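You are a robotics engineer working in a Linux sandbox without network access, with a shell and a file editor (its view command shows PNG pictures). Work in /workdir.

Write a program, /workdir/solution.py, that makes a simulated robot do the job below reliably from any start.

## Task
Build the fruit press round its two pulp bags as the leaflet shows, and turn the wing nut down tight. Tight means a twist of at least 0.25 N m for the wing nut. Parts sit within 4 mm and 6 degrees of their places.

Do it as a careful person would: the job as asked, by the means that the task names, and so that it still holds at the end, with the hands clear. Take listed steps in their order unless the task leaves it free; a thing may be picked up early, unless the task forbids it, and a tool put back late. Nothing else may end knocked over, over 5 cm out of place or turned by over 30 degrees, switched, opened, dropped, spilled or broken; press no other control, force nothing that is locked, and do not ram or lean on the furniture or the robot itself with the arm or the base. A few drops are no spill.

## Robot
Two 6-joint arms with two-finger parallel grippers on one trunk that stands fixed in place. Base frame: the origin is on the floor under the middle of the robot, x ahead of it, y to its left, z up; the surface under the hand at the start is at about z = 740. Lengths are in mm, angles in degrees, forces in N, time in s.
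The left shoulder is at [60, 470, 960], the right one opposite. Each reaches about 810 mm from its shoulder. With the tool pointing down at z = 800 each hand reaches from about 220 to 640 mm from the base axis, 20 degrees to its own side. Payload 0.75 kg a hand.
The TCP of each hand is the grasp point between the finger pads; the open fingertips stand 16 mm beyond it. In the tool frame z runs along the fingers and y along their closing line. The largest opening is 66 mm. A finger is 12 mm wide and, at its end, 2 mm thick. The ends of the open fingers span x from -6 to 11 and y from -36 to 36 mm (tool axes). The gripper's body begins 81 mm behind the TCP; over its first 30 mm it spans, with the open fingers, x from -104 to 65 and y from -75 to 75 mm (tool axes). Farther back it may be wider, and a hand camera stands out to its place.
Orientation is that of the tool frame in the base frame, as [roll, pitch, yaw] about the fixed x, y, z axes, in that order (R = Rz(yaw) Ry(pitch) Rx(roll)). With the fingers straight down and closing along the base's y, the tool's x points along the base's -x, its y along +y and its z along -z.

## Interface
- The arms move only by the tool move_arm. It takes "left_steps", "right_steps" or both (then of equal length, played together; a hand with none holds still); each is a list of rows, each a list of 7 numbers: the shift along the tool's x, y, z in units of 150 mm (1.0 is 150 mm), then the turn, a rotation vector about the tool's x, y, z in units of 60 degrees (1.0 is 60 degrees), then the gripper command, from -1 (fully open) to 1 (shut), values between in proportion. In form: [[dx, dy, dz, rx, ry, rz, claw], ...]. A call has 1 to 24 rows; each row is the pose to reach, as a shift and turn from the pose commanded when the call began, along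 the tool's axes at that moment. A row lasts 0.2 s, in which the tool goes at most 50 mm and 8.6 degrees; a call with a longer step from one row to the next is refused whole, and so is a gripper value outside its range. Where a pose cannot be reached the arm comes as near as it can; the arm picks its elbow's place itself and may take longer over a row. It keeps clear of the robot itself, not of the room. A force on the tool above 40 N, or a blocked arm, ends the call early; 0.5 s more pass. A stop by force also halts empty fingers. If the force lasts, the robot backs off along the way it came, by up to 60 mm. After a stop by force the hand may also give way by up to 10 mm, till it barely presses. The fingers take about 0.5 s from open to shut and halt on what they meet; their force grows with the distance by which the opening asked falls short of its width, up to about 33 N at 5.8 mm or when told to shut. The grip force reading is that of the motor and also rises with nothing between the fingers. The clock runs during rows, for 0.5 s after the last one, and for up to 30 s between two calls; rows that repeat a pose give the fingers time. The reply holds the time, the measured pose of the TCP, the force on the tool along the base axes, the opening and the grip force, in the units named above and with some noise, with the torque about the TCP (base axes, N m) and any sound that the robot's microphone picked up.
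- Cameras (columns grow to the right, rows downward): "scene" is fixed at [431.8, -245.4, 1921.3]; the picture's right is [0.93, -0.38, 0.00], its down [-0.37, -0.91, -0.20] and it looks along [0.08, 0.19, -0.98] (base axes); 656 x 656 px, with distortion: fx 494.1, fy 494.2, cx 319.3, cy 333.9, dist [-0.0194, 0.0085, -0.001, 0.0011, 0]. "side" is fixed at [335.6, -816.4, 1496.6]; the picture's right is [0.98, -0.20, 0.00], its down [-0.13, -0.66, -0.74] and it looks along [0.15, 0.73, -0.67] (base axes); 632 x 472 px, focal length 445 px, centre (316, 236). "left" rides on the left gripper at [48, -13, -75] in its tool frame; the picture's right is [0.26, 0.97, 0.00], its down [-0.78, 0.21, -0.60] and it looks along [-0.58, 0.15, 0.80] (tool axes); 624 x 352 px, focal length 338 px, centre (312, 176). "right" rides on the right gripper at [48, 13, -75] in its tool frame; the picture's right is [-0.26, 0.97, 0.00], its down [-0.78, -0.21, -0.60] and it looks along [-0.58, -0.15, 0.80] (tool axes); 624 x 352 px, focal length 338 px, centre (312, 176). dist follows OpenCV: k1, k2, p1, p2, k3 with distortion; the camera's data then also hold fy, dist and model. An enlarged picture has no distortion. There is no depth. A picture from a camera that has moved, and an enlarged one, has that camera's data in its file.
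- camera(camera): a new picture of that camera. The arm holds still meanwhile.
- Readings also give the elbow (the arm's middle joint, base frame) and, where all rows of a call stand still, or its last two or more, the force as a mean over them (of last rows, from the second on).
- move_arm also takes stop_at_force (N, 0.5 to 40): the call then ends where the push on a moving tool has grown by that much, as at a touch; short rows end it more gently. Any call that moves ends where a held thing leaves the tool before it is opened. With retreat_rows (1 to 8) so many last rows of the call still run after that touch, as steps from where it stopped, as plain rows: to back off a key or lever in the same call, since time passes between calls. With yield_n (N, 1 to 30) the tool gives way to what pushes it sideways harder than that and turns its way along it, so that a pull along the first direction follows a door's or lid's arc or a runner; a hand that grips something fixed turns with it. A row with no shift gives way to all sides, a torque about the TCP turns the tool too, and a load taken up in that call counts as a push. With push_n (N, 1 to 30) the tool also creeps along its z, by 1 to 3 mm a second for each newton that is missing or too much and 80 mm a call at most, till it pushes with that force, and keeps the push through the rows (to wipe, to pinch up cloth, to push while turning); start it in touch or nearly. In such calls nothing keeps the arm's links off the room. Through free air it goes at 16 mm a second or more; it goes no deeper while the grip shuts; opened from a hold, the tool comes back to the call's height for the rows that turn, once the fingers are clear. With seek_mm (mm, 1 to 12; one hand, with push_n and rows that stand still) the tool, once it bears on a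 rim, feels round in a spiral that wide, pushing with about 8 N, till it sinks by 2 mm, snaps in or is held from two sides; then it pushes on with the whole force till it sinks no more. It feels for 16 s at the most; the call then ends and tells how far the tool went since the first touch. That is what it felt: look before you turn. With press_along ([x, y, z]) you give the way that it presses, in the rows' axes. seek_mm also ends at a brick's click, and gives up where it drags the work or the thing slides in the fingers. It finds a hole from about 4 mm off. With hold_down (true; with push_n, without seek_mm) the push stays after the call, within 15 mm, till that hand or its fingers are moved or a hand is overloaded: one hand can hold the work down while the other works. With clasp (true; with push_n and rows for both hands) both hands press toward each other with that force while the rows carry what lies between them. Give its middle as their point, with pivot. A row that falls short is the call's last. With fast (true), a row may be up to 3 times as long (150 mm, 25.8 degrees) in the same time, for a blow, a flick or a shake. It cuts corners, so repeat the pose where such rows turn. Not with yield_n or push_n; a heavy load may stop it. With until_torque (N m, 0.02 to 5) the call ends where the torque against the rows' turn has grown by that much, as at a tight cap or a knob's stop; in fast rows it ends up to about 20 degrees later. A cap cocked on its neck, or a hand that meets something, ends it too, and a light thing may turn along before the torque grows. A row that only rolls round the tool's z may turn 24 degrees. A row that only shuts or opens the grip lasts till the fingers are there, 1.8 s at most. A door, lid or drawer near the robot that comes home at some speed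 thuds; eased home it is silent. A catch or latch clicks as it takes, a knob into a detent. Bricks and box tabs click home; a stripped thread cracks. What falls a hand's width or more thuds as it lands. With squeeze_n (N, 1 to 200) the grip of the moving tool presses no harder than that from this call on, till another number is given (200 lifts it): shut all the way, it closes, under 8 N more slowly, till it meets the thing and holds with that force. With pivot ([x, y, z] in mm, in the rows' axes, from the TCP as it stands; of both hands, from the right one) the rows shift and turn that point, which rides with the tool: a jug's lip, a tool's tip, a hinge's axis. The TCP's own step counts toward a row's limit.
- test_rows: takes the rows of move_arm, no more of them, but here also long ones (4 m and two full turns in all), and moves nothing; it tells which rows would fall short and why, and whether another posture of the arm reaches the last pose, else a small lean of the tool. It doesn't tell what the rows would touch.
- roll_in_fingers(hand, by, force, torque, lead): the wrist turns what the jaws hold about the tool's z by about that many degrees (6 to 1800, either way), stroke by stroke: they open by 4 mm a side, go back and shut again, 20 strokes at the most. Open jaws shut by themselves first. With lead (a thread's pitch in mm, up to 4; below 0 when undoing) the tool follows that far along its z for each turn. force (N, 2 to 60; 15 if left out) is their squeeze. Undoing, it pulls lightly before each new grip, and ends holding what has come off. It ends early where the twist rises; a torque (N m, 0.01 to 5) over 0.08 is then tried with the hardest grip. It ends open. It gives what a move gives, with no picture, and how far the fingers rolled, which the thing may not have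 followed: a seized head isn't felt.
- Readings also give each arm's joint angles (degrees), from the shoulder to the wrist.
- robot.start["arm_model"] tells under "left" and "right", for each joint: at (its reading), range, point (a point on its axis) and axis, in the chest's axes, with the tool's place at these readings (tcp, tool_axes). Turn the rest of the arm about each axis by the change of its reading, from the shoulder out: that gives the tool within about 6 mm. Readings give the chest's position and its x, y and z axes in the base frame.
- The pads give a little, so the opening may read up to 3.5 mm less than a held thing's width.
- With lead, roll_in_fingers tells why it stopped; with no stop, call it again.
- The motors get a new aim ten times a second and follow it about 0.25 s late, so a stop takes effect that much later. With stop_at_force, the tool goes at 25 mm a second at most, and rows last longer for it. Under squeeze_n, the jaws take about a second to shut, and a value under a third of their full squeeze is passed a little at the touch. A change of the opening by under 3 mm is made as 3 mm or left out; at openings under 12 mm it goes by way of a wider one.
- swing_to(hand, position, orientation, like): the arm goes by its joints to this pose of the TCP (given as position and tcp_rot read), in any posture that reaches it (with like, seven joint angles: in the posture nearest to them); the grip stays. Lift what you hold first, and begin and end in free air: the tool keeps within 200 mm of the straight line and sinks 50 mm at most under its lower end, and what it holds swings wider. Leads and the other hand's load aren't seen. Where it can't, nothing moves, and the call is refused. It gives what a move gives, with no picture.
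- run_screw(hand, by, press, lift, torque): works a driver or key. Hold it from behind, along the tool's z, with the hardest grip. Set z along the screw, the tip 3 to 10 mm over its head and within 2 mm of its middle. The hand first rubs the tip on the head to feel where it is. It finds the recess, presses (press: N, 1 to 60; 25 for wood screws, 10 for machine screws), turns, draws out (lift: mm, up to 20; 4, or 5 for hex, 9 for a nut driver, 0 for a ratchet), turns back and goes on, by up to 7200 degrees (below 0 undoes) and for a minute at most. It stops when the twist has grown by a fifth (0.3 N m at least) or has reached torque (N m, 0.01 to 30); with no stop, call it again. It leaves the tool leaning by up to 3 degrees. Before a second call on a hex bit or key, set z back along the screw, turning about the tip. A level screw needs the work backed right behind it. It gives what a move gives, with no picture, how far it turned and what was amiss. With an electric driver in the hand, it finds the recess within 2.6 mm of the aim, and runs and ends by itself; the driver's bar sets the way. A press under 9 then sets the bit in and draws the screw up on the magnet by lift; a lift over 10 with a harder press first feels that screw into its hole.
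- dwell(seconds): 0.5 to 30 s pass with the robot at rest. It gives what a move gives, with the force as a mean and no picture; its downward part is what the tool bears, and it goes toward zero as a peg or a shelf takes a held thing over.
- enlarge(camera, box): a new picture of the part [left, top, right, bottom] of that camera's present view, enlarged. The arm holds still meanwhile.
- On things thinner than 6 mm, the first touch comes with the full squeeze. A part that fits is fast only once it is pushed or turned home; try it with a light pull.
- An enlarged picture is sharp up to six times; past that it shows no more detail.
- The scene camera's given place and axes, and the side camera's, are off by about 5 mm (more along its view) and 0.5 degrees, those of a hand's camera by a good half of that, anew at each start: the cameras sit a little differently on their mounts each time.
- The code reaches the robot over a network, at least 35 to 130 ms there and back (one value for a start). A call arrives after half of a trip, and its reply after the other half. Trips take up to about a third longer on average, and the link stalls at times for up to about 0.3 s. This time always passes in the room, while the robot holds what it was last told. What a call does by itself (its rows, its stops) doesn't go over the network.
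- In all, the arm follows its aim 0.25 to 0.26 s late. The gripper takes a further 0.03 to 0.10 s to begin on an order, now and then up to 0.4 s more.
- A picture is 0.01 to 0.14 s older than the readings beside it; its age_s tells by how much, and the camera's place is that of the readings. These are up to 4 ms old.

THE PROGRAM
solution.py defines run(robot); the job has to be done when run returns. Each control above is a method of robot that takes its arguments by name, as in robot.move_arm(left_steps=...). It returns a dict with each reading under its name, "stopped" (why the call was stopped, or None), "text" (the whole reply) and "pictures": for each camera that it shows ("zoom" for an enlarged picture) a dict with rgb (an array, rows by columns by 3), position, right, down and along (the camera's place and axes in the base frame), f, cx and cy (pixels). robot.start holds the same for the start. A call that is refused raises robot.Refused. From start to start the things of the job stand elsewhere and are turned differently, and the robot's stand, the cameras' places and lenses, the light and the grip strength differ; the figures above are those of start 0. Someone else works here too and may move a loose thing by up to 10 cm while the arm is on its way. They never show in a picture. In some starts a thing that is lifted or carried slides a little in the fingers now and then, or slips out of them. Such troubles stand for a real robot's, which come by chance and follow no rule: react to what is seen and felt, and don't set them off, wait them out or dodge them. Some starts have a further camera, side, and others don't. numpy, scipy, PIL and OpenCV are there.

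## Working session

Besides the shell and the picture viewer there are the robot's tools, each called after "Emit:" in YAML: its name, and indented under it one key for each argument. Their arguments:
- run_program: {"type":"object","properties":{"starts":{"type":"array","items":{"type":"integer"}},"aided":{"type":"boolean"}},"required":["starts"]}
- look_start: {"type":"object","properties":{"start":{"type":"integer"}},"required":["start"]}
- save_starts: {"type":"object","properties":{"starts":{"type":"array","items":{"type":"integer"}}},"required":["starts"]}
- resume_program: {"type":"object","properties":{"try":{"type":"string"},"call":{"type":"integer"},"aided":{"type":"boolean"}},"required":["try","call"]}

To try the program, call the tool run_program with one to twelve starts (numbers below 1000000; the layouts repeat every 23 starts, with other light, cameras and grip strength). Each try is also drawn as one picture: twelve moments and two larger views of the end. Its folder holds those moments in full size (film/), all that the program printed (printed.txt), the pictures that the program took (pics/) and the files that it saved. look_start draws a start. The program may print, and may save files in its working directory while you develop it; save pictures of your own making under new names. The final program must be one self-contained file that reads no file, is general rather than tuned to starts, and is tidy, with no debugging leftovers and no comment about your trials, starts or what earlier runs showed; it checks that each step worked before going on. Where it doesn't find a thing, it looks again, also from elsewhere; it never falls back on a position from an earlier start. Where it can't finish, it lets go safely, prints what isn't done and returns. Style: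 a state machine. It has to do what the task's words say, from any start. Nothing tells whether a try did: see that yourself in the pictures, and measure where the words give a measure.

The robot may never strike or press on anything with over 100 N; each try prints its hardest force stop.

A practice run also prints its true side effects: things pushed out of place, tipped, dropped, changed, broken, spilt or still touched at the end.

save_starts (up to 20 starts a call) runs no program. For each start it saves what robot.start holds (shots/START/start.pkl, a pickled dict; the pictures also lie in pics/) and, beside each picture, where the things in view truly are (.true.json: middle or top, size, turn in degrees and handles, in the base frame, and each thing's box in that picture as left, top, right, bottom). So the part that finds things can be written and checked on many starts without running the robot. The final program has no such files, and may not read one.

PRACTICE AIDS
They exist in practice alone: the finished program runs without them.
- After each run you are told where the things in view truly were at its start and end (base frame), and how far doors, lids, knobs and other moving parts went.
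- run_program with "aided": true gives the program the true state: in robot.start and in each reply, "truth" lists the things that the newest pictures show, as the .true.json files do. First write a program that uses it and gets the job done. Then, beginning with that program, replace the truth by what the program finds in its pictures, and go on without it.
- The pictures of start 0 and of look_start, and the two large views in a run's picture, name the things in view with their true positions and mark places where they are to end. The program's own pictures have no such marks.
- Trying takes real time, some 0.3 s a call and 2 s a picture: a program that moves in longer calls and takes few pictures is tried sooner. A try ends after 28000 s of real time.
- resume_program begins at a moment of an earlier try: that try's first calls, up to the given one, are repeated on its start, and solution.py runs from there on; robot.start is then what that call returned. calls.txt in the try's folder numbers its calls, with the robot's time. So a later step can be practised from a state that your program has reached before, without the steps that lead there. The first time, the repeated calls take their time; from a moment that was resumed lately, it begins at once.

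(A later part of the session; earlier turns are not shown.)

```bash
cd /workdir; cat src/30_vision.py src/35_finder.py
```

```text
# ---------------------------------------------------------------- pictures

MIX = np.array([[0.33, 0.34, 0.33], [1.2, -1.2, 0], [0, 0.7, -0.7]], np.float32)


def shades(colours):
    """Log brightness, redness and yellowness; a change of light or colour cast only shifts them."""
    return np.log(colours) @ MIX.T


def edginess(slope):
    return slope ** 2 / (slope ** 2 + 0.03 ** 2)


def camera_pose(picture):
    u, _, v = np.linalg.svd(np.column_stack([picture[k] for k in ("right", "down", "along")]))
    return pose(u @ v, picture["position"])


class View:
    """A picture with its camera's pose in the world, and the bodies of the robot that cover it."""
    BINS = 8

    def __init__(self, image, T, focal, centre, cover=Solids()):
        self.image, self.T, self.focal, self.cover = image, T, focal, cover
        self.centre = np.asarray(centre, float)
        self.size = np.array(image.shape[1::-1])
        self.maps = {}

    @classmethod
    def of(cls, picture, T, cover=Solids()):
        image = cv2.GaussianBlur(picture["rgb"].astype(np.float32), (0, 0), 0.7) + 12
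        return cls(image, T, picture["f"], (picture["cx"] - 0.5, picture["cy"] - 0.5), cover)

    @classmethod
    def overhead(cls, views, xs, ys, scale=1.3):
        """Pictures taken from one spot, joined into one that looks straight down on a part of the bench."""
        T = pose(np.diag([1, -1, -1]), views[0].eye)
        size = (int((xs[1] - xs[0]) * scale), int((ys[1] - ys[0]) * scale))
        focal = scale * (T[2, 3] - MAT)
        centre = (scale * (T[0, 3] - xs[0]), scale * (ys[1] - T[1, 3]))
        joined = cls(np.zeros((size[1], size[0], 3), np.float32), T, focal, centre, views[0].cover)
        filled = np.zeros(size[::-1], bool)
        for view in views:
            H = joined.lens @ T[:3, :3].T @ view.T[:3, :3] @ np.linalg.inv(view.lens)
            image = cv2.warpPerspective(view.image, H, size, borderMode=cv2.BORDER_REPLICATE)
            inside = np.pad(np.ones(view.size[::-1] - 6, np.uint8), 3)
            inside = cv2.warpPerspective(inside, H, size, flags=cv2.INTER_NEAREST) > 0
            shared = inside & filled
            if shared.sum() > 500:
                image *= np.median((joined.image[shared] / image[shared])[::7], axis=0)
            joined.image[inside & ~filled] = image[inside & ~filled]
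            filled |= inside
        joined.image[~filled] = joined.image[filled][::50].mean(0)
        return joined

    @property
    def eye(self):
        return self.T[:3, 3]

    @property
    def lens(self):
        return np.array([[self.focal, 0, self.centre[0]], [0, self.focal, self.centre[1]], [0, 0, 1]])

    def project(self, points):
        local = (points - self.eye) @ self.T[:3, :3]
        return self.focal * local[..., :2] / np.maximum(local[..., 2:], 1e-3) + self.centre

    def on_level(self, pixels, height):
        """The points at a height that the pixels show."""
        rays = np.concatenate([(pixels - self.centre) / self.focal, np.ones(pixels.shape[:-1] + (1,))], -1)
        rays = rays @ self.T[:3, :3].T
        return self.eye + rays * ((height - self.eye[2]) / rays[..., 2])[..., None]

    def inside(self, pixels, border=3):
        return ((pixels > border) & (pixels < self.size - 1 - border)).all(-1)

    def sees(self, point, cover=Solids()):
        return self.inside(self.project(point)) and not (self.cover + cover).hide(point[None], self.eye)[0]

    def wood(self):
        """The redness and yellowness of the bench's wood in this picture."""
        tints = shades(self.image[::8, ::8]).reshape(-1, 3)[:, 1:]
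        return np.median(tints[tints[:, 1] > np.percentile(tints[:, 1], 60)], axis=0)

    def shown(self, edges, cover=Solids()):
        """Which of the edges (world frame) are in the picture and not hidden."""
        good = edges.facing(self.eye) & self.inside(self.project(edges.points))
        good[good] = ~(self.cover + cover).hide(edges.points[good], self.eye)
        return good

    def colours(self, points):
        pixels = np.clip(self.project(points).round().astype(int), 0, self.size - 1)
        return shades(self.image[pixels[..., 1], pixels[..., 0]])

    def edge_map(self, level):
        """Edge strength for each direction, shrunk by 2 ** level and widened by one of its cells."""
        if not self.maps:
            image = cv2.transform(cv2.log(self.image), MIX)
            gx, gy = (cv2.Sobel(image, -1, i, 1 - i, scale=1 / 8) for i in (1, 0))
            xx, xy, yy = (cv2.GaussianBlur(cv2.transform(m, np.ones((1, 3), np.float32)), (0, 0), 0.8)
                          for m in (gx * gx, gx * gy, gy * gy))
            slope = np.sqrt(cv2.magnitude(xx - yy, 2 * xy))
            across = cv2.phase(xx - yy, 2 * xy) / 2
            v, u = np.indices(slope.shape, np.float32)
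            du, dv = np.cos(across), np.sin(across)
            crest = (slope > 0.008) & (slope >= np.maximum(cv2.remap(slope, u + du, v + dv, cv2.INTER_LINEAR),
                                                           cv2.remap(slope, u - du, v - dv, cv2.INTER_LINEAR)))
            off = np.abs((across[crest][:, None] * self.BINS / np.pi - np.arange(self.BINS)) % self.BINS
                         - self.BINS / 2)
            thin = np.zeros(slope.shape + (self.BINS,), np.uint8)
            thin[crest] = 255 * edginess(slope[crest])[:, None] * np.clip(2.4 - 2 * off, 0, 1)
            self.maps["thin"] = thin
        if level not in self.maps:
            cell = 2 ** level
            pooled = cv2.dilate(self.maps["thin"], np.ones((cell, cell)), anchor=(0, 0))[::cell, ::cell]
            wide = cv2.dilate(pooled, np.ones((3, 3)))
            soft = cv2.addWeighted(wide, 0.75, cv2.blur(wide, (3, 3)), 0.25, 0)
            self.maps[level] = cv2.addWeighted(soft, 1.0, cv2.blur(wide, (11, 11)), -0.5, 0)
        return self.maps[level]

    def trace(self, edges, poses, own_side):
        """Column, row and direction of each stretch at each pose, and whether it shows."""
        P = (self.lens @ (inv(self.T) @ poses)[:, :3]).astype(np.float32)
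        u, v, w = (P[:, :, :3] @ edges.points.T.astype(np.float32) + P[:, :, 3:]).swapaxes(0, 1)
        du, dv, dw = (P[:, :, :3] @ edges.halves.T.astype(np.float32)).swapaxes(0, 1)
        w = np.maximum(w, 1e-3)
        u, v = u / w, v / w
        way = np.rint(np.arctan2(dv - v * dw, du - u * dw) * (self.BINS / np.pi)).astype(int) % self.BINS
        facing = edges.facing(apply(inv(poses), self.eye[None])[:, 0]) if own_side else np.ones(u.shape, bool)
        return u, v, way, facing

    def rate(self, edges, poses, slack, own_side=False):
        """Summed edge strength and number of stretches for each pose of the edges, to within slack mm."""
        depth = np.linalg.norm(apply(poses[0], edges.points).mean(0) - self.eye)
        level = int(np.clip(round(np.log2(slack * self.focal / depth / 1.5)), 0, 4))
        u, v, way, good = self.trace(edges, poses, own_side)
        good &= (u > 0) & (v > 0) & (u < self.size[0] - 1) & (v < self.size[1] - 1)
        u, v = ((c * good + 0.5).astype(int) >> level for c in (u, v))
        return (self.edge_map(level)[v, u, way] * good).sum(1) / 255, good.sum(1)

    def scan(self, edges, poses, most, known=Solids(), level=2, tile=48):
        """Slides the edges, in each of the poses, over this overhead view; gives the best matches.
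        Edges of known bodies count little."""
        cell, pad, height = 2 ** level, 160 >> level, poses[0, 2, 3]
        table = self.edge_map(level)
        rows, columns = table.shape[:2]
        places = self.on_level((np.mgrid[:columns, :rows].T + 0.5) * cell - 0.5, height)
        table = table >> 2 * self.covered(known, cell)[:rows, :columns, None]
        planes = np.pad(np.moveaxis(table, 2, 0), ((0, 1), (pad, pad + tile), (pad, pad + tile)))
        windows = np.lib.stride_tricks.sliding_window_view(np.ascontiguousarray(planes), (tile, tile), (1, 2))
        best, which = np.zeros((2, rows + tile, columns + tile), np.float32)
        for row, column in itertools.product(range(0, rows, tile), range(0, columns, tile)):
            middle = np.minimum([row + tile // 2, column + tile // 2], [rows - 1, columns - 1])
            u, v, way, good = self.trace(edges, shift(places[tuple(middle)] * [1, 1, 0]) @ poses, True)
            pick = np.argsort(~good, axis=1, kind="stable")[:, :good.sum(1).max()]
            u, v, way, good = (np.take_along_axis(a, pick, 1) for a in (u, v, way, good))
            u, v = ((c + 0.5).astype(int) >> level for c in (u, v))
            total = windows[np.where(good, way, self.BINS), v - middle[0] + row + pad,
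                            u - middle[1] + column + pad].sum(1, dtype=np.uint16)
            score = total / (255 * good.sum(1) + 500).astype(np.float32)[:, None, None]
            best[row:row + tile, column:column + tile] = score.max(0)
            which[row:row + tile, column:column + tile] = score.argmax(0)
        smooth = cv2.GaussianBlur(best[:rows, :columns], (0, 0), 0.7)
        v, u = np.nonzero((smooth == cv2.dilate(smooth, np.ones((5, 5)))) & (smooth > 0.12))
        order = np.argsort(-smooth[v, u])[:most]
        v, u = v[order], u[order]
        return shift(places[v, u] * [1, 1, 0]) @ poses[which[v, u].astype(int)]

    def covered(self, solids, cell):
        """A mask, shrunk by cell, of what the bodies cover in the picture."""
        mask = np.zeros(self.size[::-1] // cell + 1, np.uint8)
        for corners in solids.corners:
            outline = cv2.convexHull(np.rint((self.project(corners) + 0.5) / cell - 0.5).astype(np.int32))
            cv2.fillConvexPoly(mask, outline, 1)
        return cv2.dilate(mask, np.ones((3, 3)))

    def probe(self, edges, slack):
        """For each stretch (world frame): its normal in the picture, the offset in pixels of the likeliest
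        edge along that normal, and how clear that edge is."""
        middle = self.project(edges.points)
        half = self.project(edges.points + edges.halves) - middle
        normal = unit(half[:, ::-1] * [1, -1])
        slack = np.maximum(slack * self.focal / np.linalg.norm(edges.points - self.eye, axis=1), 1.0)[:, None]
        reach = int(min(2.2 * slack.max(), 30)) + 2
        steps = np.arange(-reach, reach + 1.0)
        grid = (middle[:, None, None] + np.linspace(-0.7, 0.7, 4)[:, None, None] * half[:, None, None]
                + steps[:, None] * normal[:, None, None]).astype(np.float32).reshape(len(middle), -1, 2)
        strip = cv2.remap(self.image, grid, None, cv2.INTER_LINEAR, borderMode=cv2.BORDER_REPLICATE)
        strip = strip.reshape(len(middle), 4, -1, 3).sum(1)
        change = (strip[:, 2:] - strip[:, :-2]) / strip.mean(1, keepdims=True) @ MIX.T
        slope = np.sqrt(np.einsum("ijk,ijk->ij", change, change)) / 2
        low, mid, high = slope[:, :-2], slope[:, 1:-1], slope[:, 2:]
        offset = steps[2:-2] + np.clip((high - low) / (4 * mid - 2 * low - 2 * high + 1e-9), -0.5, 0.5)
        clear = edginess(mid) * ((mid >= low) & (mid >= high))
        best = np.arange(len(middle)), (clear * mid ** 0.25 * np.exp(-0.5 * (offset / slack) ** 2)).argmax(1)
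        return normal, offset[best], clear[best] * np.exp(-0.5 * (offset[best] / slack[:, 0]) ** 2)


class Fit:
    """Moves a set of edges until they lie on the edges in some views.

    The pose is frame @ motion(d) @ inv(frame) @ start, where d has the given covariance beforehand.
    """

    def __init__(self, edges, start, views, frame, covariance, cover=Solids(), body=Solids()):
        self.edges, self.views, self.frame, self.covariance = edges, views, frame, covariance
        self.cover, self.body = cover, body.grown(-0.8)
        self.local = inv(frame) @ start
        self.prior = np.linalg.inv(covariance)
        self.d, self.information = np.zeros(6), np.zeros((6, 6))
        self.support = self.count = 0.0

    @property
    def pose(self):
        return self.frame @ motion(self.d) @ self.local

    @property
    def quality(self):
        return self.support / (self.count + 2)

    @property
    def merit(self):
        return self.support - 0.25 * self.count - 0.3 * self.d @ self.prior @ self.d

    @property
    def doubt(self):
        """The covariance of d that is left after the fit."""
        return np.linalg.inv(self.information + self.prior)

    def seen(self, least=3):
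        T = self.pose
        placed, cover = self.edges.at(T), self.cover + self.body.at(T)
        pairs = [(view, self.edges[view.shown(placed, cover)]) for view in self.views]
        return [(view, edges) for view, edges in pairs if len(edges) >= least]

    def search(self, slacks, count=600, keep=4):
        """Random trials that close in on the best poses; gives a few distinct values of d."""
        random = np.random.default_rng(0)
        root = np.linalg.cholesky(self.covariance)
        seen = [(view, edges[::1 + len(edges) // 160]) for view, edges in self.seen()]
        total = sum(len(edges) for _, edges in seen) + 1
        trials = np.vstack([np.linalg.solve(root, self.d), random.normal(size=(3 * count, 6))])
        for slack, scatter in zip(slacks, (0.4, 0.25, 0.15, 0.08, 0.05)):
            poses = self.frame @ motion(trials @ root.T) @ self.local
            score = sum((view.rate(edges, poses, slack)[0] / total for view, edges in seen),
                        -0.003 * (trials ** 2).sum(1))
            elite = trials[np.argsort(-score)[:24]]
            trials = np.vstack([elite, np.repeat(elite, count // 24, 0)])
            trials[24:] += scatter * random.normal(size=trials[24:].shape) * (random.random(trials[24:].shape) < 0.6)
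        places = apply(self.frame @ motion(elite @ root.T) @ self.local, self.edges.points[::7])
        chosen = []
        for i, place in enumerate(places):
            if all(np.abs(place - places[j]).max() > 2 * slacks[-1] for j in chosen):
                chosen.append(i)
        return elite[chosen[:keep]] @ root.T

    def refine(self, slacks, tolerance=0.25):
        """Gauss-Newton steps on the offsets to the nearest edges, with a search width for each step."""
        for step, slack in enumerate(slacks):
            if step % 3 == 0:
                seen = self.seen()
            F = self.frame @ motion(self.d)
            H, g = np.zeros((6, 6)), np.zeros(6)
            self.support = self.count = 0.0
            for view, edges in seen:
                placed = edges.at(F @ self.local)
                normal, offset, weight = view.probe(placed, slack)
                ray = (placed.points - view.eye) @ view.T[:3, :3]
                scale = view.focal / ray[:, 2]
                push = np.c_[normal, -(normal * ray[:, :2]).sum(1) / ray[:, 2]] @ view.T[:3, :3].T * scale[:, None]
                push, lever = push @ self.frame[:3, :3], (placed.points - F[:3, 3]) @ self.frame[:3, :3]
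                J = np.hstack([push, np.radians(np.cross(lever, push))])
                weighted = J.T * (weight / (0.5 ** 2 + (tolerance * scale) ** 2) / 4)
                H += weighted @ J
                g += weighted @ offset
                self.support += weight.sum()
                self.count += len(weight)
            self.information = H
            self.d = self.d + np.linalg.solve(H + self.prior, g - self.prior @ self.d)
        return self

    def solve(self, coarse, fine=(3, 2, 1.4, 1, 0.7, 0.5, 0.5), count=600, keep=4):
        """Searches coarsely, refines each find, and keeps the best."""
        results = []
        for self.d in [self.d, *self.search(coarse, count, keep)]:
            self.refine(fine)
            results.append((self.merit, self.d, self.information, self.support, self.count))
        _, self.d, self.information, self.support, self.count = max(results, key=lambda r: r[0])
        return self

    def shake(self, rounds=4):
        """Tries poses that the edges hardly tell from this one, and keeps the best."""
        values, vectors = np.linalg.eigh(self.doubt)
        best = (self.merit, self.d, self.information, self.support, self.count)
        for i, step in itertools.islice(itertools.product((5, 4, 3), (-12, 12)), rounds):
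            self.d = best[1] + step * np.sqrt(values[i]) * vectors[:, i]
            self.refine((2.5, 2, 1.4, 1, 0.7, 0.5))
            if self.merit > best[0]:
                best = (self.merit, self.d, self.information, self.support, self.count)
        _, self.d, self.information, self.support, self.count = best
        return self


def locate_camera(view, covariance, cover=Solids(), landmarks=LANDMARKS):
    """Corrects a view's pose by the fixed things that it shows; gives the fit."""
    covariance = 2 * covariance + spread([0.7] * 3 + [0.2] * 3)
    reach = np.linalg.norm(view.eye - MAT * Z)
    blur = np.sqrt(np.trace(covariance[:3, :3]) + np.trace(covariance[3:, 3:]) * (np.radians(reach) / 2) ** 2)
    fit = Fit(landmarks, np.eye(4), [view], view.T, covariance, cover, FIXTURES)
    if blur > 8:
        fit.solve([s for s in (12, 8, 5, 3, 2) if s < blur], (4, 3, 2, 2, 1.4, 1, 1, 0.7, 0.5), 1200, 8).shake()
    else:
        fit.solve((3, 2), count=240, keep=2)
    view.T = inv(fit.pose) @ view.T
    return fit


def find_kit(picture):
    """The base frame's pose in the world, from a picture of the scene camera."""
    view = View.overhead([View.of(picture, camera_pose(picture))], (150, 1000), (-800, 800), 0.7)
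    rim = Edges.union(Edges.wall(circle(radius, 40), 0, 0, "top", 20) for radius in (104, 69))
    centres = view.scan(rim, shift([812 * Z]), 5, level=0, tile=200)[:, :3, 3] * [1, 1, 0]
    poses = (shift(centres)[:, None] @ turn(Z, np.arange(0, 360, 1.0))).reshape(-1, 4, 4)
    if not len(poses):
        raise Trouble("the press is not in view")
    return inv(poses[view.rate(LANDMARKS[LANDMARKS.first[:, 2] > 0.9][::3], poses, 4)[0].argmax()])


# ---------------------------------------------------------------- finding the parts

STANDS = PRESS + SPINDLE + Solids.union(Solids.prism(outline, MAT, RACK) for outline in SOCKETS)


class Part:
    def __init__(self, kind, T, quality=1.0):
        self.kind, self.pose, self.quality = kind, T, quality

    @property
    def solids(self):
        return self.kind.solids.at(self.pose)

    @property
    def middle(self):
        return self.pose[:3, 3]

    @property
    def points(self):
        return apply(self.pose, np.vstack([self.kind.points, self.kind.edges.points]))


def bodies(parts):
    return Solids.union(part.solids for part in parts)


def on_bench(points):
    return (points[..., 0] > -262) & (points[..., 0] < 300) & (np.abs(points[..., 1]) < 590)


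def fit_part(kind, T, views, cover, sigmas=(3, 3, 3, 5, 5, 4), coarse=(4, 3, 2)):
    views = [view for view in views if view.inside(view.project(T[:3, 3]), -60)]
    return Fit(kind.edges, T, views, shift(T[:3, 3]), spread(sigmas), cover, kind.solids).solve(coarse, count=200, keep=2)


def tinted(part, views, cover):
    """The share of a part's faces that show its colour."""
    points, normals = apply(part.pose, part.kind.points), part.kind.normals @ part.pose[:3, :3].T
    cover, matches = cover + part.solids.grown(-1), [[False]]
    for view in views:
        good = ((unit(view.eye - points) * normals).sum(1) > 0.3) & view.inside(view.project(points))
        good[good] = ~(view.cover + cover).hide(points[good], view.eye)
        matches.append(part.kind.matches(view, points[good]))
    return np.concatenate(matches).mean()


class Finder:
    """Explains the edges in an overhead view and some close views by parts, one after the other."""
    SURE, LIKELY = 0.57, 0.44

    def __init__(self, top, views, parts):
        self.top, self.views, self.parts = top, [top, *views], []
        self.solids = Solids()
        self.claimed = [np.zeros(view.size[::-1], np.uint8) for view in self.views]
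        self.claim(LANDMARKS + TABLE_EDGES)
        for part in parts:
            self.accept(part)

    def claim(self, edges):
        for view, mask in zip(self.views, self.claimed):
            shown = edges[view.shown(edges, (STANDS + self.solids).grown(-1))]
            ends = view.project(shown.points[:, None] + shown.halves[:, None] * [[1], [-1]])
            cv2.polylines(mask, ends.round().astype(np.int32), False, 1, 3)

    def accept(self, part):
        self.parts.append(part)
        self.solids += part.solids
        self.claim(part.kind.edges.at(part.pose))

    def oddness(self, kind, poses):
        """By how many mm a part would sink into the bench, or float over what it might lie on."""
        points = apply(poses, kind.outline)
        gap = BENCH.distance(points, 30).min(-1)
        return np.maximum(-gap - 1, 0) + 0.5 * np.maximum(np.minimum(gap, self.solids.distance(points, 30).min(-1)) - 1, 0)

    def guesses(self, kind, most):
        """Likely poses of a kind of part, the best first."""
        top, known, random = self.top, STANDS + self.solids, np.random.default_rng(0)
        turns = turn(Z, np.arange(0, 360 if len(kind.twins) == 2 else 180, 7.5))[:1 if kind is HOOP else None]
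        edges = kind.edges[random.permutation(len(kind.edges))[:70]]
        results = []
        for order, rest in enumerate(kind.rests):
            if rest[2, 3] > MAT + 55:
                found = top.scan(kind.edges, turns @ rest, 4 * most, level=1, tile=64)
                scatter, heights = [2, 2, 0, 1, 1, 9], [0, -12]
            else:
                found = top.scan(kind.edges, turns @ rest, most, known)
                scatter, heights = [1.5, 1.5, 0, 7, 7, 3], [0, -12, 0, -5, 10, -12, -3, 24, 5, 16]
            for T in found[on_bench(found[:, :3, 3])]:
                if kind.matches(top, apply(T, kind.points[::6])).mean() < 0.3:
                    continue
                ray = (top.eye - T[:3, 3]) / (top.eye - T[:3, 3])[2]
                change = random.normal(size=(80, 6)) * scatter * (random.random((80, 6)) < 0.45)
                change[:10] = 0
                change[:, :3] += np.outer(np.resize(heights, 80), ray)
                trials = shift(T[:3, 3]) @ motion(change) @ pose(T[:3, :3])
                views = [view for view in self.views if view is top or view.sees(T[:3, 3], PRESS)]
                support, count = np.sum([view.rate(edges, trials, 3, True) for view in views], axis=0)
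                score = support / (count + 15) - 0.012 * self.oddness(kind, trials) - 0.01 * order
                results.append((score.max(), trials[score.argmax()]))
        return [T for _, T in sorted(results, key=lambda result: -result[0])]

    def judge(self, part):
        """How well a part explains edges that nothing else does; zero if it cannot be there."""
        cover = STANDS + self.solids
        if (FIXTURES + self.solids).distance(part.points, 0).clip(-6, -2).mean() < -2.25:
            return 0.0
        if tinted(part, self.views, cover) < 0.55:
            return 0.0
        edges, support, count = part.kind.edges.at(part.pose), 0.0, 15.0
        for view, mask in zip(self.views, self.claimed):
            shown = edges[view.shown(edges, cover + part.solids.grown(-0.8))]
            if len(shown):
                u, v = view.project(shown.points).round().astype(int).T
                weight = 1 - 0.9 * mask[v, u]
                support, count = support + weight @ view.probe(shown, 0.7)[2], count + weight.sum()
        return support / count - 0.01 * self.oddness(part.kind, part.pose)

    def find(self, kind, wanted):
        """Up to so many more parts of a kind."""
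        before, doubtful = len(self.parts), []
        for T in self.guesses(kind, 12 + 3 * wanted):
            if len(self.parts) - before == wanted or len(doubtful) > 4 + wanted:
                break
            hidden = self.solids.grown(3).hide(apply(T, kind.points[::4]), self.top.eye).mean()
            if hidden > 0.75 or (FIXTURES.distance(apply(T, kind.points), 0) < -4).mean() > 0.3:
                continue
            part = Part(kind, fit_part(kind, T, self.views, STANDS + self.solids).pose)
            part.quality = self.judge(part)
            (self.accept if part.quality > self.SURE else doubtful.append)(part)
        while doubtful and len(self.parts) - before < wanted:
            for part in doubtful:
                part.quality = self.judge(part)
            doubtful = sorted((part for part in doubtful if part.quality > self.LIKELY), key=lambda part: part.quality)
            if doubtful:
                self.accept(doubtful.pop())
        return self.parts[before:]
```

```bash
cd /workdir; cat src/40_arm_model.py; cat dv.py; cat exp5.py; cat tmp/t18.py tmp/t20.py
```

```text
# ---------------------------------------------------------------- the arms' geometry

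HANDS = ("left", "right")
SIDE = {"left": 1, "right": -1}
OTHER = {"left": "right", "right": "left"}
OFFSET, UPPER_ARM, FOREARM, HAND = 59.55, 300.0, 300.0, 199.75
LOWEST = np.array([-170, -100, 27, -171, -100, -171.0])
HIGHEST = np.array([170, 66, 172, 171, 122, 171.0])
PARKED = np.array([0, -60, 122, 0, 112, 0.0])
FULL_OPENING = 66.0


def links(hand, q):
    """The frames of the six joints and of the tool, in the robot's base frame."""
    side = SIDE[hand]
    T = shift((60, 470 * side, 960))
    frames = []
    for joint, (step, axis) in enumerate((((0, 0, 0), -side * Z), ((0, 0, 0), Y), ((OFFSET, 0, UPPER_ARM), Y),
                                          ((0, 0, 0), -side * X), ((FOREARM, 0, 0), Y), ((0, 0, 0), -side * X))):
        T = T @ pose(rot(np.multiply.outer(q[..., joint] - 90 * (joint == 2), axis)), step)
        frames.append(T)
    return frames + [T @ pose(rot(90 * Y), HAND * X)]


def forward(hand, q):
    return links(hand, q)[-1]


def axes(hand, frames):
    """The direction and a point of each joint's axis."""
    signs = (-SIDE[hand], 1, 1, -SIDE[hand], 1, -SIDE[hand])
    return (np.stack([s * T[..., :3, c] for T, s, c in zip(frames, signs, (2, 1, 1, 0, 1, 0))], -2),
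            np.stack([T[..., :3, 3] for T in frames[:6]], -2))


def jacobian(hand, q):
    """Shift of the TCP and turn of the tool for one degree of each joint, along the base axes."""
    frames = links(hand, q)
    axis, point = axes(hand, frames)
    lever = np.radians(np.cross(axis, frames[-1][..., None, :3, 3] - point))
    return np.concatenate([lever, axis], -1).swapaxes(-1, -2)


def gravity(hand, q, load=0.0):
    """The torque (N m) of the links' weight and of a load (kg) at the TCP about each joint."""
    frames = links(hand, q)
    axis, point = axes(hand, frames)
    torque = np.zeros(q.shape)
    for joint, mass, place in ((1, 0.79, (21, 0, 226)), (3, 0.73, (187, 0, 0)), (5, 0.96, (103, 0, 18)),
                               (5, load, (HAND, 0, 0))):
        lever = apply(frames[joint], np.array([place], float)) - point
        moment = lever[..., 0] * axis[..., 1] - lever[..., 1] * axis[..., 0]
        torque[..., :joint + 1] += 9.81e-3 * mass * moment[..., :joint + 1]
    return torque


def inverse(hand, T):
    """Both wrist postures (second last axis) for tool poses in the base frame; NaN beyond reach."""
    side = -SIDE[hand]
    wrist = T[..., :3, 3] - HAND * T[..., :3, 2] - (60, -470 * side, 960)
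    span, upper = np.linalg.norm(wrist, axis=-1), np.hypot(OFFSET, UPPER_ARM)
    crook = np.arctan2(OFFSET, UPPER_ARM)
    waist = np.arctan2(wrist[..., 1], wrist[..., 0])
    with np.errstate(invalid="ignore"):
        shoulder = (np.arccos(wrist[..., 2] / span) - crook
                    - np.arccos((upper ** 2 + span ** 2 - FOREARM ** 2) / (2 * upper * span)))
        elbow = np.pi + crook - np.arccos((upper ** 2 + FOREARM ** 2 - span ** 2) / (2 * upper * FOREARM))
    forearm = (rot(np.multiply.outer(np.degrees(waist), Z))
               @ rot(np.multiply.outer(np.degrees(shoulder + elbow) - 90, Y)))
    M = forearm.swapaxes(-1, -2) @ T[..., :3, :3] @ rot(-90 * Y)
    return np.degrees(np.stack([np.stack([
        side * waist, shoulder, elbow, side * np.arctan2(flip * M[..., 1, 0], -flip * M[..., 2, 0]),
        flip * np.arccos(np.clip(M[..., 0, 0], -1, 1)), side * np.arctan2(flip * M[..., 0, 1], flip * M[..., 0, 2]),
    ], -1) for flip in (1, -1)], -2))


def joints_near(hand, q, T):
    """The joint angles close to q that give the tool pose T (base frame)."""
    for _ in range(3):
        now, J = forward(hand, q), jacobian(hand, q)
        error = np.append(T[:3, 3] - now[:3, 3], twist(T @ inv(now))[3:])
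        q = q + np.linalg.solve(J.T @ J + 0.002 * np.eye(6), J.T @ error)
    return q


class Calibration:
    """Where an arm truly is for its joint readings, learnt from the poses that its camera finds.

    The unknowns are the pose of the arm's base, an offset of each joint, how far the joints
    bend under weight, and the camera's seat on the hand.
    """
    SIGMAS = np.array([11, 11, 4, 0.5, 0.5, 0.9, 0.6, 0.6, 0.8, 3.5, 2.2, 4.5, 0.02, 0.03, 0.1, 0.1,
                       3, 3, 3, 0.35, 0.35, 0.35])
    SCATTER = spread([0.35] * 3 + [0.08] * 3)

    def __init__(self, hand, base, mount):
        self.hand, self.base, self.given_mount = hand, base, mount
        self.values = np.zeros(len(self.SIGMAS))
        self.covariance = spread(self.SIGMAS)
        self.sightings = []

    def placement(self, values):
        shoulder = shift((60, 470 * SIDE[self.hand], 960))
        return self.base @ shoulder @ motion(values[..., :6]) @ inv(shoulder)

    def bend(self, q, values):
        softness = np.zeros(values.shape[:-1] + (6,))
        softness[..., 1:5] = values[..., 12:16]
        return values[..., 6:12] + softness * (gravity(self.hand, q) - [0, 7, 4, 0, 0, 0])

    @property
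    def mount(self):
        return self.given_mount @ motion(self.values[16:])

    def frames(self, q):
        placement = self.placement(self.values)
        return [placement @ T for T in links(self.hand, q + self.bend(q, self.values))]

    def tool(self, q):
        return self.frames(q)[-1]

    def joints(self, T):
        """The readings (two wrist postures) at which the tool has the world pose T; NaN where it cannot."""
        q = inverse(self.hand, inv(self.placement(self.values)) @ T)
        q = q - self.bend(q, self.values)
        return np.where(((q > LOWEST) & (q < HIGHEST)).all(-1, keepdims=True), q, np.nan)

    def camera(self, q):
        """The camera's poses at the readings q, and how they change with each unknown."""
        values = self.values + 1e-3 * np.vstack([np.zeros(len(self.values)), np.eye(len(self.values))])[:, None]
        T = (self.placement(values) @ forward(self.hand, q + self.bend(q, values))
             @ self.given_mount @ motion(values[..., 16:]))
        return T[0], twist(inv(T[0]) @ T[1:]).transpose(1, 2, 0) / 1e-3

    def expect(self, q):
        """The camera's pose at the readings q, with its covariance."""
        T, J = self.camera(q[None])
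        return T[0], J[0] @ self.covariance @ J[0].T + self.SCATTER

    def learn(self, q, T, information):
        weight = information @ np.linalg.inv(np.eye(6) + self.SCATTER @ information)
        self.sightings = self.sightings[:10] + self.sightings[10:][-40:] + [(q, T, weight)]
        readings, found, weights = map(np.array, zip(*self.sightings))
        prior = np.linalg.inv(spread(self.SIGMAS))
        for step in range(3):
            T, J = self.camera(readings)
            error = twist(inv(T) @ found)[..., None]
            misfit = error.swapaxes(1, 2) @ weights @ error
            weighted = J.swapaxes(1, 2) @ weights / (1 + misfit * (step > 0) / 20)
            self.covariance = np.linalg.inv((weighted @ J).sum(0) + prior)
            self.values = self.values + self.covariance @ ((weighted @ error).sum(0)[:, 0] - prior @ self.values)


# The outline of a finger: for each z, from and to which x it goes and its outer face beyond the pad's.
FINGER = np.array([(16, 0.5, 10.5, 2), (0, -6, 11.5, 9), (-35, -19, 17, 23), (-62, -27, 28, 26), (-78, -20, 22, 26)])
FINGER_SLANT = 0.085


def finger_points(zs, across):
    """Points on the inner and outer face of the finger on the +y side, with the jaws shut."""
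    low, high, outer = (np.interp(-zs, -FINGER[:, 0], FINGER[:, i]) for i in (1, 2, 3))
    return np.array([(x, y, z) for z, a, b, o in zip(zs, low, high, outer)
                     for x in np.linspace(a, b, across) for y in (FINGER_SLANT * (16 - z), o)])


FINGER_SOLID = Solids.union(Solids.hull(finger_points(FINGER[i:i + 2, 0], 2)) for i in range(len(FINGER) - 1))
FINGER_DOTS = np.vstack([finger_points(np.array([16, 12, 7, 1, -6, -14.0]), 3),
                         finger_points(np.array([-23, -33, -43, -53, -63, -72.0]), 5)])
HAND_SOLID = Solids.union([Solids.box((-33, 30), (-75, 75), (-106, -78)), Solids.box((-104, -33), (-22, 22), (-130, -85)),
                           Solids.box((-36, 30), (-38, 38), (-215, -106))])
HAND_BALLS = np.array(
    [(x, y, -92, 16) for x in (-19, 0, 16) for y in np.linspace(-63, 63, 7)]
    + [(x, y, z, 17) for x, z in ((-89, -99), (-92, -117), (-70, -107), (-72, -120)) for y in (-9, 9)]
    + [(-45, 0, -116, 17), (-5, 0, -120, 28), (0, 0, -155, 42), (0, 0, -195, 36)])
FOREARM_BALLS = np.array([(x, 0, 0, 34) for x in range(0, 281, 40)], float)
FOREARM_SOLID = Solids.box((0, FOREARM + 20), (-32, 32), (-32, 32))
UPPER_ARM_SOLID = Solids.box((-40, 80), (-45, 45), (-60, UPPER_ARM + 30))


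def finger_solids(opening):
    finger = FINGER_SOLID.at(shift(opening / 2 * Y))
    return finger + finger.at(np.diag([1.0, -1, 1, 1]))


def hand_balls(hand, opening):
    """Points and radii that fill the gripper, in the tool frame."""
    finger = np.c_[FINGER_DOTS + opening / 2 * Y, np.zeros(len(FINGER_DOTS))]
    camera = [(53, -13 * SIDE[hand], -80, 13), (36, -10 * SIDE[hand], -84, 7)]
    return np.vstack([finger, finger * [1, -1, 1, 1], HAND_BALLS, camera])


def hand_solids(hand, opening):
    side = -SIDE[hand]
    return finger_solids(opening) + HAND_SOLID + Solids.box((25, 65), (2 * side, 24 * side), (-92, -69))
import sys; sys.path.insert(0,'/workdir')
import dev, pickle, time, glob, json
from lib import *
from tools_mont import montage
np.set_printoptions(precision=2,suppress=True,linewidth=200)
def read_pose(r,h): return pose(Rotation.from_euler('xyz',r[h+'_tcp_rot'],degrees=True).as_matrix(),r[h+'_position'])
def unshade(view):
    return np.ascontiguousarray(np.clip(view.image-12,0,255)[...,::-1].astype(np.uint8))
def draw(view,items,scale=2,cover=Solids(),gamma=.8):
    im=cv2.resize((255*(unshade(view)/255)**gamma).astype(np.uint8),None,fx=scale,fy=scale,interpolation=cv2.INTER_CUBIC)
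    for it in items:
        e,col=it[:2]; e=e[view.shown(e,it[2] if len(it)>2 else cover)]
        for a,b in zip(view.project(e.points-.55*e.halves),view.project(e.points+.55*e.halves)):
            cv2.line(im,tuple((((a+.5)*scale-.5)*16).astype(int).tolist()),tuple((((b+.5)*scale-.5)*16).astype(int).tolist()),col,1,cv2.LINE_AA,4)
    return im
def dataset(l,verbose=False):
    Zs=dev.zooms(l); st=dev.start(l); t0=time.process_time()
    base=find_kit(Zs[0]); T0=base@camera_pose(Zs[0])
    top=View.overhead([View.of(p,T0) for p in Zs[1:]],(-300,290),(-640,640)); before=top.T
    f=locate_camera(top,spread([12,12,8,.5,.5,.6])); t1=time.process_time()
    if verbose: print(l,'kit',twist(inv(base)),'scene',f.d,round(f.quality,2),round(t1-t0,1),'s')
    log=pickle.load(open(dev.rundir(l)+'/log.pkl','rb')); views={}; cal={}
    for h in HANDS:
        mount=inv(read_pose(st,h))@camera_pose(st['pictures'][h]); c=cal[h]=Calibration(h,base,mount); views[h]=[]; out=[]
        for p,e in zip(dev.hands(l,h),[e for e in log if e['h']==h]):
            q=joints_near(h,np.delete(e['r'][h+'_joint angles'],2),camera_pose(p)@inv(mount))
            T,cov=c.expect(q); v=View.of(p,T); 
            v.cover=finger_solids(66).grown(3).at(c.tool(q))
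            f=locate_camera(v,cov); c.learn(q,v.T,f.information); v.q=q; v.cover=finger_solids(66).grown(2).at(v.T@inv(c.mount)); views[h].append(v)
            out.append(f'{f.quality:.2f}/{f.count:.0f}/{np.linalg.norm(f.d[:3]):.1f}')
        res=np.array([twist(inv(c.expect(v.q)[0])@v.T) for v in views[h]])
        if verbose: print('  ',h[0],' '.join(out),'res',np.abs(res[:,:3]).max().round(1),np.abs(res[:,3:]).max().round(2),'roll',c.values[11].round(1),'cam',c.values[16:].round(1),round(time.process_time()-t1,1),'s'); t1=time.process_time()
    return dict(base=base,top=top,views=views,cal=cal)

def shape_fit(build,params,items,rounds=6,slacks=(2,1.5,1,.8,.6,.5),sig=3.0,verbose=True):
    """items: dicts(views, pose, frame(optional), cov, cover). build(p)->(edges, body). Fits params with each item's pose free."""
    p=dict(params); names=list(p); p0=np.array([p[n] for n in names],float)
    for it in range(rounds):
        slack=slacks[min(it,len(slacks)-1)]
        E0,body=build(p); dE=[]
        for n in names:
            for eps in (1e-4,-1e-4):
                E1=build({**p,n:p[n]+eps})[0]
                if len(E1)==len(E0): break
            dE.append((E1.points-E0.points)/eps)
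        dE=np.array(dE); k=len(names); Hs=np.eye(k)/sig**2; gs=(p0-np.array([p[n] for n in names]))/sig**2; Q=[]
        for m in items:
            fr=m.get('frame'); 
            f=Fit(E0,m['pose'],m['views'],m['pose'] if fr is None else fr,m['cov'],m.get('cover',Solids()),body).refine((slack,slack,slack)); m['pose']=T=f.pose; Q.append(f.quality); m['q']=f.quality
            H=np.zeros((6+k,6+k)); g=np.zeros(6+k); H[:6,:6]=f.prior; F=f.frame
            pl=E0.at(T); cover=f.cover+f.body.at(T)
            for view in m['views']:
                s=view.shown(pl,cover)
                if s.sum()<3: continue
                e=pl[s]; normal,offset,weight=view.probe(e,slack)
                ray=(e.points-view.eye)@view.T[:3,:3]; scale=view.focal/ray[:,2]
                push=np.c_[normal,-(normal*ray[:,:2]).sum(1)/ray[:,2]]@view.T[:3,:3].T*scale[:,None]
                Js=np.einsum('knj,nj->nk',dE[:,s]@T[:3,:3].T,push)
                pu,le=push@F[:3,:3],(e.points-F[:3,3])@F[:3,:3]
                J=np.hstack([pu,np.radians(np.cross(le,pu)),Js]); W=J.T*(weight/(.25+(.25*scale)**2)/4)
                H+=W@J; g+=W@offset
            A=np.linalg.inv(H[:6,:6]); Hs+=H[6:,6:]-H[6:,:6]@A@H[:6,6:]; gs+=g[6:]-H[6:,:6]@A@g[:6]
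        d=np.linalg.solve(Hs,gs)
        for n,x in zip(names,d): p[n]+=x
        if verbose and it in (0,rounds-1): print('q',np.mean(Q).round(3),' '.join(f'{n}={p[n]:.2f}'+(f'({s:.2f})' if s>.15 else '') for n,s in zip(names,np.sqrt(np.diag(np.linalg.inv(Hs))))))
    return p

def load(l):
    """top view and hand views (world poses) of dataset l"""
    o=pickle.load(open('/workdir/tmp/data.pkl','rb'))[l]
    top=View.overhead([View.of(p,o['scene']) for p in dev.zooms(l)[1:]],(-300,290),(-640,640))
    vs=[View.of(p,T,finger_solids(66).grown(2).at(T@inv(o['hands'][h][1]))) for h in HANDS for p,T in zip(dev.hands(l,h),o['hands'][h][0])]
    return top,vs
def crop(view,point,radius,size=300,items=(),cover=Solids()):
    d=np.linalg.norm(point-view.eye); c=view.project(np.asarray(point,float)); k=size/(2*radius*view.focal/d)
    if not view.inside(c,5): return None
    M=np.array([[k,0,size/2-k*c[0]],[0,k,size/2-k*c[1]]]); im=cv2.warpAffine((255*(unshade(view)/255)**.75).astype(np.uint8),M,(size,size),flags=cv2.INTER_CUBIC)
    for it in items:
        e,col=it[:2]; e=e[view.shown(e,it[2] if len(it)>2 else cover)]
        for a,b in zip(view.project(e.points-.5*e.halves),view.project(e.points+.5*e.halves)):
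            cv2.line(im,tuple(((M@[*a,1])*16).astype(int).tolist()),tuple(((M@[*b,1])*16).astype(int).tolist()),col,1,cv2.LINE_AA,4)
    return im
def sheet(ims,cols,out='tmp/a.png'):
    ims=[i for i in ims if i is not None]; ims+=[0*ims[0]]*(-len(ims)%cols)
    cv2.imwrite(out,np.vstack([np.hstack(ims[i:i+cols]) for i in range(0,len(ims),cols)]))
def true_parts(l):
    T=dev.truth(l); s=[t for t in T if 'sleeve' in t['name']][0]; c=np.array(s['centre'])*[1,1,0]+[165,155,0]
    return [dict(t,at=np.array(t['centre'])-c) for t in T]


import pickle
LOG=[]
class Arm0:
    def __init__(s,robot,h): s.robot=robot; s.h=h; s.grip=-1
    def swing(s,q):
        q=np.array(q,float); T=forward(s.h,q)
        s.r=s.robot.swing_to(hand=s.h,position=list(T[:3,3]),orientation=list(Rotation.from_matrix(T[:3,:3]).as_euler('xyz',degrees=True)),like=list(np.insert(q,2,0)))
        s.cmd=T; s.q=q
    def to(s,q):
        q=np.array(q,float); n=int(max(1,np.ceil(np.abs(q-s.q).sum()/6))); rows=[]
        for p in np.linspace(s.q,q,n+1)[1:]:
            d=twist(inv(s.cmd)@forward(s.h,p)); rows.append([*(d[:3]/150),*(d[3:]/60),s.grip])
        s.r=s.robot.move_arm(**{s.h+'_steps':rows}); s.q=q; s.cmd=forward(s.h,q)
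    def snap(s,tag):
        p=s.robot.camera(camera=s.h)['pictures'][s.h]
        LOG.append(dict(h=s.h,tag=tag,cmd=s.q.copy(),r={k:v for k,v in s.r.items() if k!='pictures'}))
def plans():
    out=[]
    b=np.array([40,12,70,0,98,0.])
    sw=lambda n,step:[i*step for i in list(range(-n,n+1))+list(range(n-1,-n-1,-1))]
    e=np.eye(6)
    out.append(('A',[b+[-2,8,-12,14,12,14]+e[4]*d for d in sw(4,3.5)]))
    c=np.array([42,-6,100,0,68,0.])
    out.append(('B',[c+[0,0,0,2,4,8]+e[3]*d for d in sw(3,4)]))
    c=np.array([42,-22,122,0,50,0.])
    out.append(('C',[c+[0,0,0,16,0,-10]+e[5]*d for d in sw(3,14)]))
    out.append(('D',[b+[0,0,0,14,-14,25]+e[0]*d for d in (-4,0,4,0,-4,0)]))
    return out
def run(robot):
    A={h:Arm0(robot,h) for h in HANDS}
    for h in A: A[h].swing(PARKED)
    robot.enlarge(camera='scene',box=[0,0,656,656])
    for h in A:
        for tag,Q in plans():
            A[h].swing(Q[0])
            for q in Q: A[h].to(q); A[h].snap(tag)
        A[h].swing(PARKED)
    pickle.dump(LOG,open('log.pkl','wb'))
from dv import *
import sys
def one(l):
    top,vs=load(l); tp=true_parts(l); t=time.process_time()
    F=Finder(top,vs,[]); [F.find(k,k.count) for k in KINDS]; parts=F.parts; out=f'{l} {time.process_time()-t:.0f}s '
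    for k in KINDS:
        ps=[p for p in parts if p.kind is k]; ts=[t_ for t_ in tp if k.name in t_['name']]
        out+=' '+k.name[:2]
        for p in ps:
            d=min([np.linalg.norm(t_['at']-p.middle) for t_ in ts]+[99])
            if k is not STAVE or d>3.5 or p.quality<.55: out+=f' {p.quality*100:.0f}'+(f'(d{d:.0f})' if d>3.5 and (len(ts)==k.count or d<20) else '')
        for t_ in ts:
            if min([np.linalg.norm(t_['at']-p.middle) for p in ps]+[99])>8: out+=f" MISS{t_['at'].round().astype(int).tolist()}t{t_['tilt']}".replace(', ',',')
        if len(ps)<k.count: out+=f' n={len(ps)}'
    cv2.imwrite(f'tmp/f{l}.png',cv2.rotate(draw(top,[(p.kind.edges.at(p.pose),(0,255,0),p.solids.grown(-1)) for p in parts],1),cv2.ROTATE_90_COUNTERCLOCKWISE))
    pickle.dump([(p.kind.name,p.pose,p.quality) for p in parts],open(f'tmp/parts{l}.pkl','wb'))
    return out
from multiprocessing import Pool
for o in Pool(2).imap(one,list(map(int,sys.argv[1:])) or range(23)): print(o)
from dv import *
import sys
K={k.name:k for k in KINDS}
L=[1,3,4,7,8,10,12,14,15,17,21]; D={l:load(l) for l in L}
def items(name,qmin):
    out=[]
    for l in L:
        top,vs=D[l]; P=[Part(K[n],T,q) for n,T,q in pickle.load(open(f'tmp/parts{l}.pkl','rb'))]
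        for p in P:
            if p.kind.name==name and p.quality>qmin:
                v=[v for v in [top]+vs if v.sees(p.middle,PRESS)]
                if len(v)>=3: out.append(dict(views=v,pose=p.pose,cov=spread([3,3,3,4,4,4]),cover=STANDS+bodies(o for o in P if o is not p),l=l))
    return out
def wrap(f): 
    def g(p):
        pieces,e=f(p); s=Solids.union(map(Solids.hull,pieces)); return e,s
    return g
def seg(p): 
    e=np.degrees(np.arccos(p['cut']/p['r'])); return p['r']*heading(np.linspace(-e,e,14))[:,:2]-[(p['r']+p['cut'])/2,0]
def pl(o,h): return [prism(o,-h/2,h/2)],Edges.wall(o,-h/2,h/2)
def nut(p):
    wing=np.array([(x,s*y,z) for x,y,*zs in ((14,p['ry'],p['rz0'],p['rz1']),(p['tx'],p['ty'],p['tz0'],p['tz1'])) for z in zs for s in (1,-1)],float)
    E=[Edges.wall(circle(p['r'],20),-p['h']/2,p['h']/2),bore(p['hole'],p['h'],10)]
    for w in (wing,wing*[-1,-1,1]):
        c=w.mean(0)
        def N(*i):
            n=unit(np.cross(w[i[1]]-w[i[0]],w[i[2]]-w[i[0]])); return n*np.sign(n@(w[i[0]]-c))
        bot,topn,sp,sm,tip=N(0,1,4),N(2,3,6),N(0,2,4),N(1,3,5),N(4,5,6)
        for a,b,n1,n2 in ((0,4,bot,sp),(1,5,bot,sm),(2,6,topn,sp),(3,7,topn,sm),(4,5,bot,tip),(6,7,topn,tip),(4,6,sp,tip),(5,7,sm,tip)): E.append(Edges.line(w[a],w[b],n1,n2))
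    return [prism(circle(p['r'],14),-p['h']/2,p['h']/2),wing,wing*[-1,-1,1]],Edges.union(E)
jobs=dict(bag=(lambda p:pl(seg(p),p['h']),dict(r=50.9,cut=11.9,h=86),.45),board=(lambda p:pl(seg(p),p['h']),dict(r=51.7,cut=8.5,h=22),.6),
 block=(lambda p:pl(oblong(p['x'],p['y']),p['h']),dict(x=22,y=80,h=24),.6),stave=(lambda p:pl(oblong(p['x'],p['y']),p['h']),dict(x=10,y=30,h=120),.68),
 plate=(lambda p:(pl(oblong(p['x'],p['y']),p['h'])[0],pl(oblong(p['x'],p['y']),p['h'])[1]+bore(p['r'],p['h'])),dict(x=72,y=34,h=12,r=8.5),.6),
 hoop=(lambda p:tube(p['ri'],p['ro'],p['h'],20),dict(ri=55.5,ro=72,h=19),.55),sleeve=(lambda p:tube(p['ri'],p['ro'],p['h'],8),dict(ri=7.6,ro=9.4,h=80),.55),
 nut=(nut,dict(r=16.5,h=30,hole=7.5,ry=6.8,rz0=-8,rz1=14,tx=46,ty=5,tz0=9,tz1=26),.55))
for name in sys.argv[1:]:
    f,p,q=jobs[name]; I=items(name,q); print(name,len(I)); p=shape_fit(wrap(f),p,I,8,(2.5,2,1.5,1.2,1,.8,.7,.6))
    e,s=wrap(f)(p); print('  lowest',np.array([apply(m['pose'],s.corners.reshape(-1,3))[:,2].min() for m in I[:14]]).round(1))
    ims=[]
    for m in I[:7]: ims+=[i for i in (crop(v,m['pose'][:3,3],dict(hoop=85,nut=55).get(name,70),300,[(e.at(m['pose']),(0,255,0),s.at(m['pose']).grown(-1))]) for v in m['views'][1:4]) if i is not None]
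    sheet(ims[:18],6,f'tmp/s_{name}.png')
```

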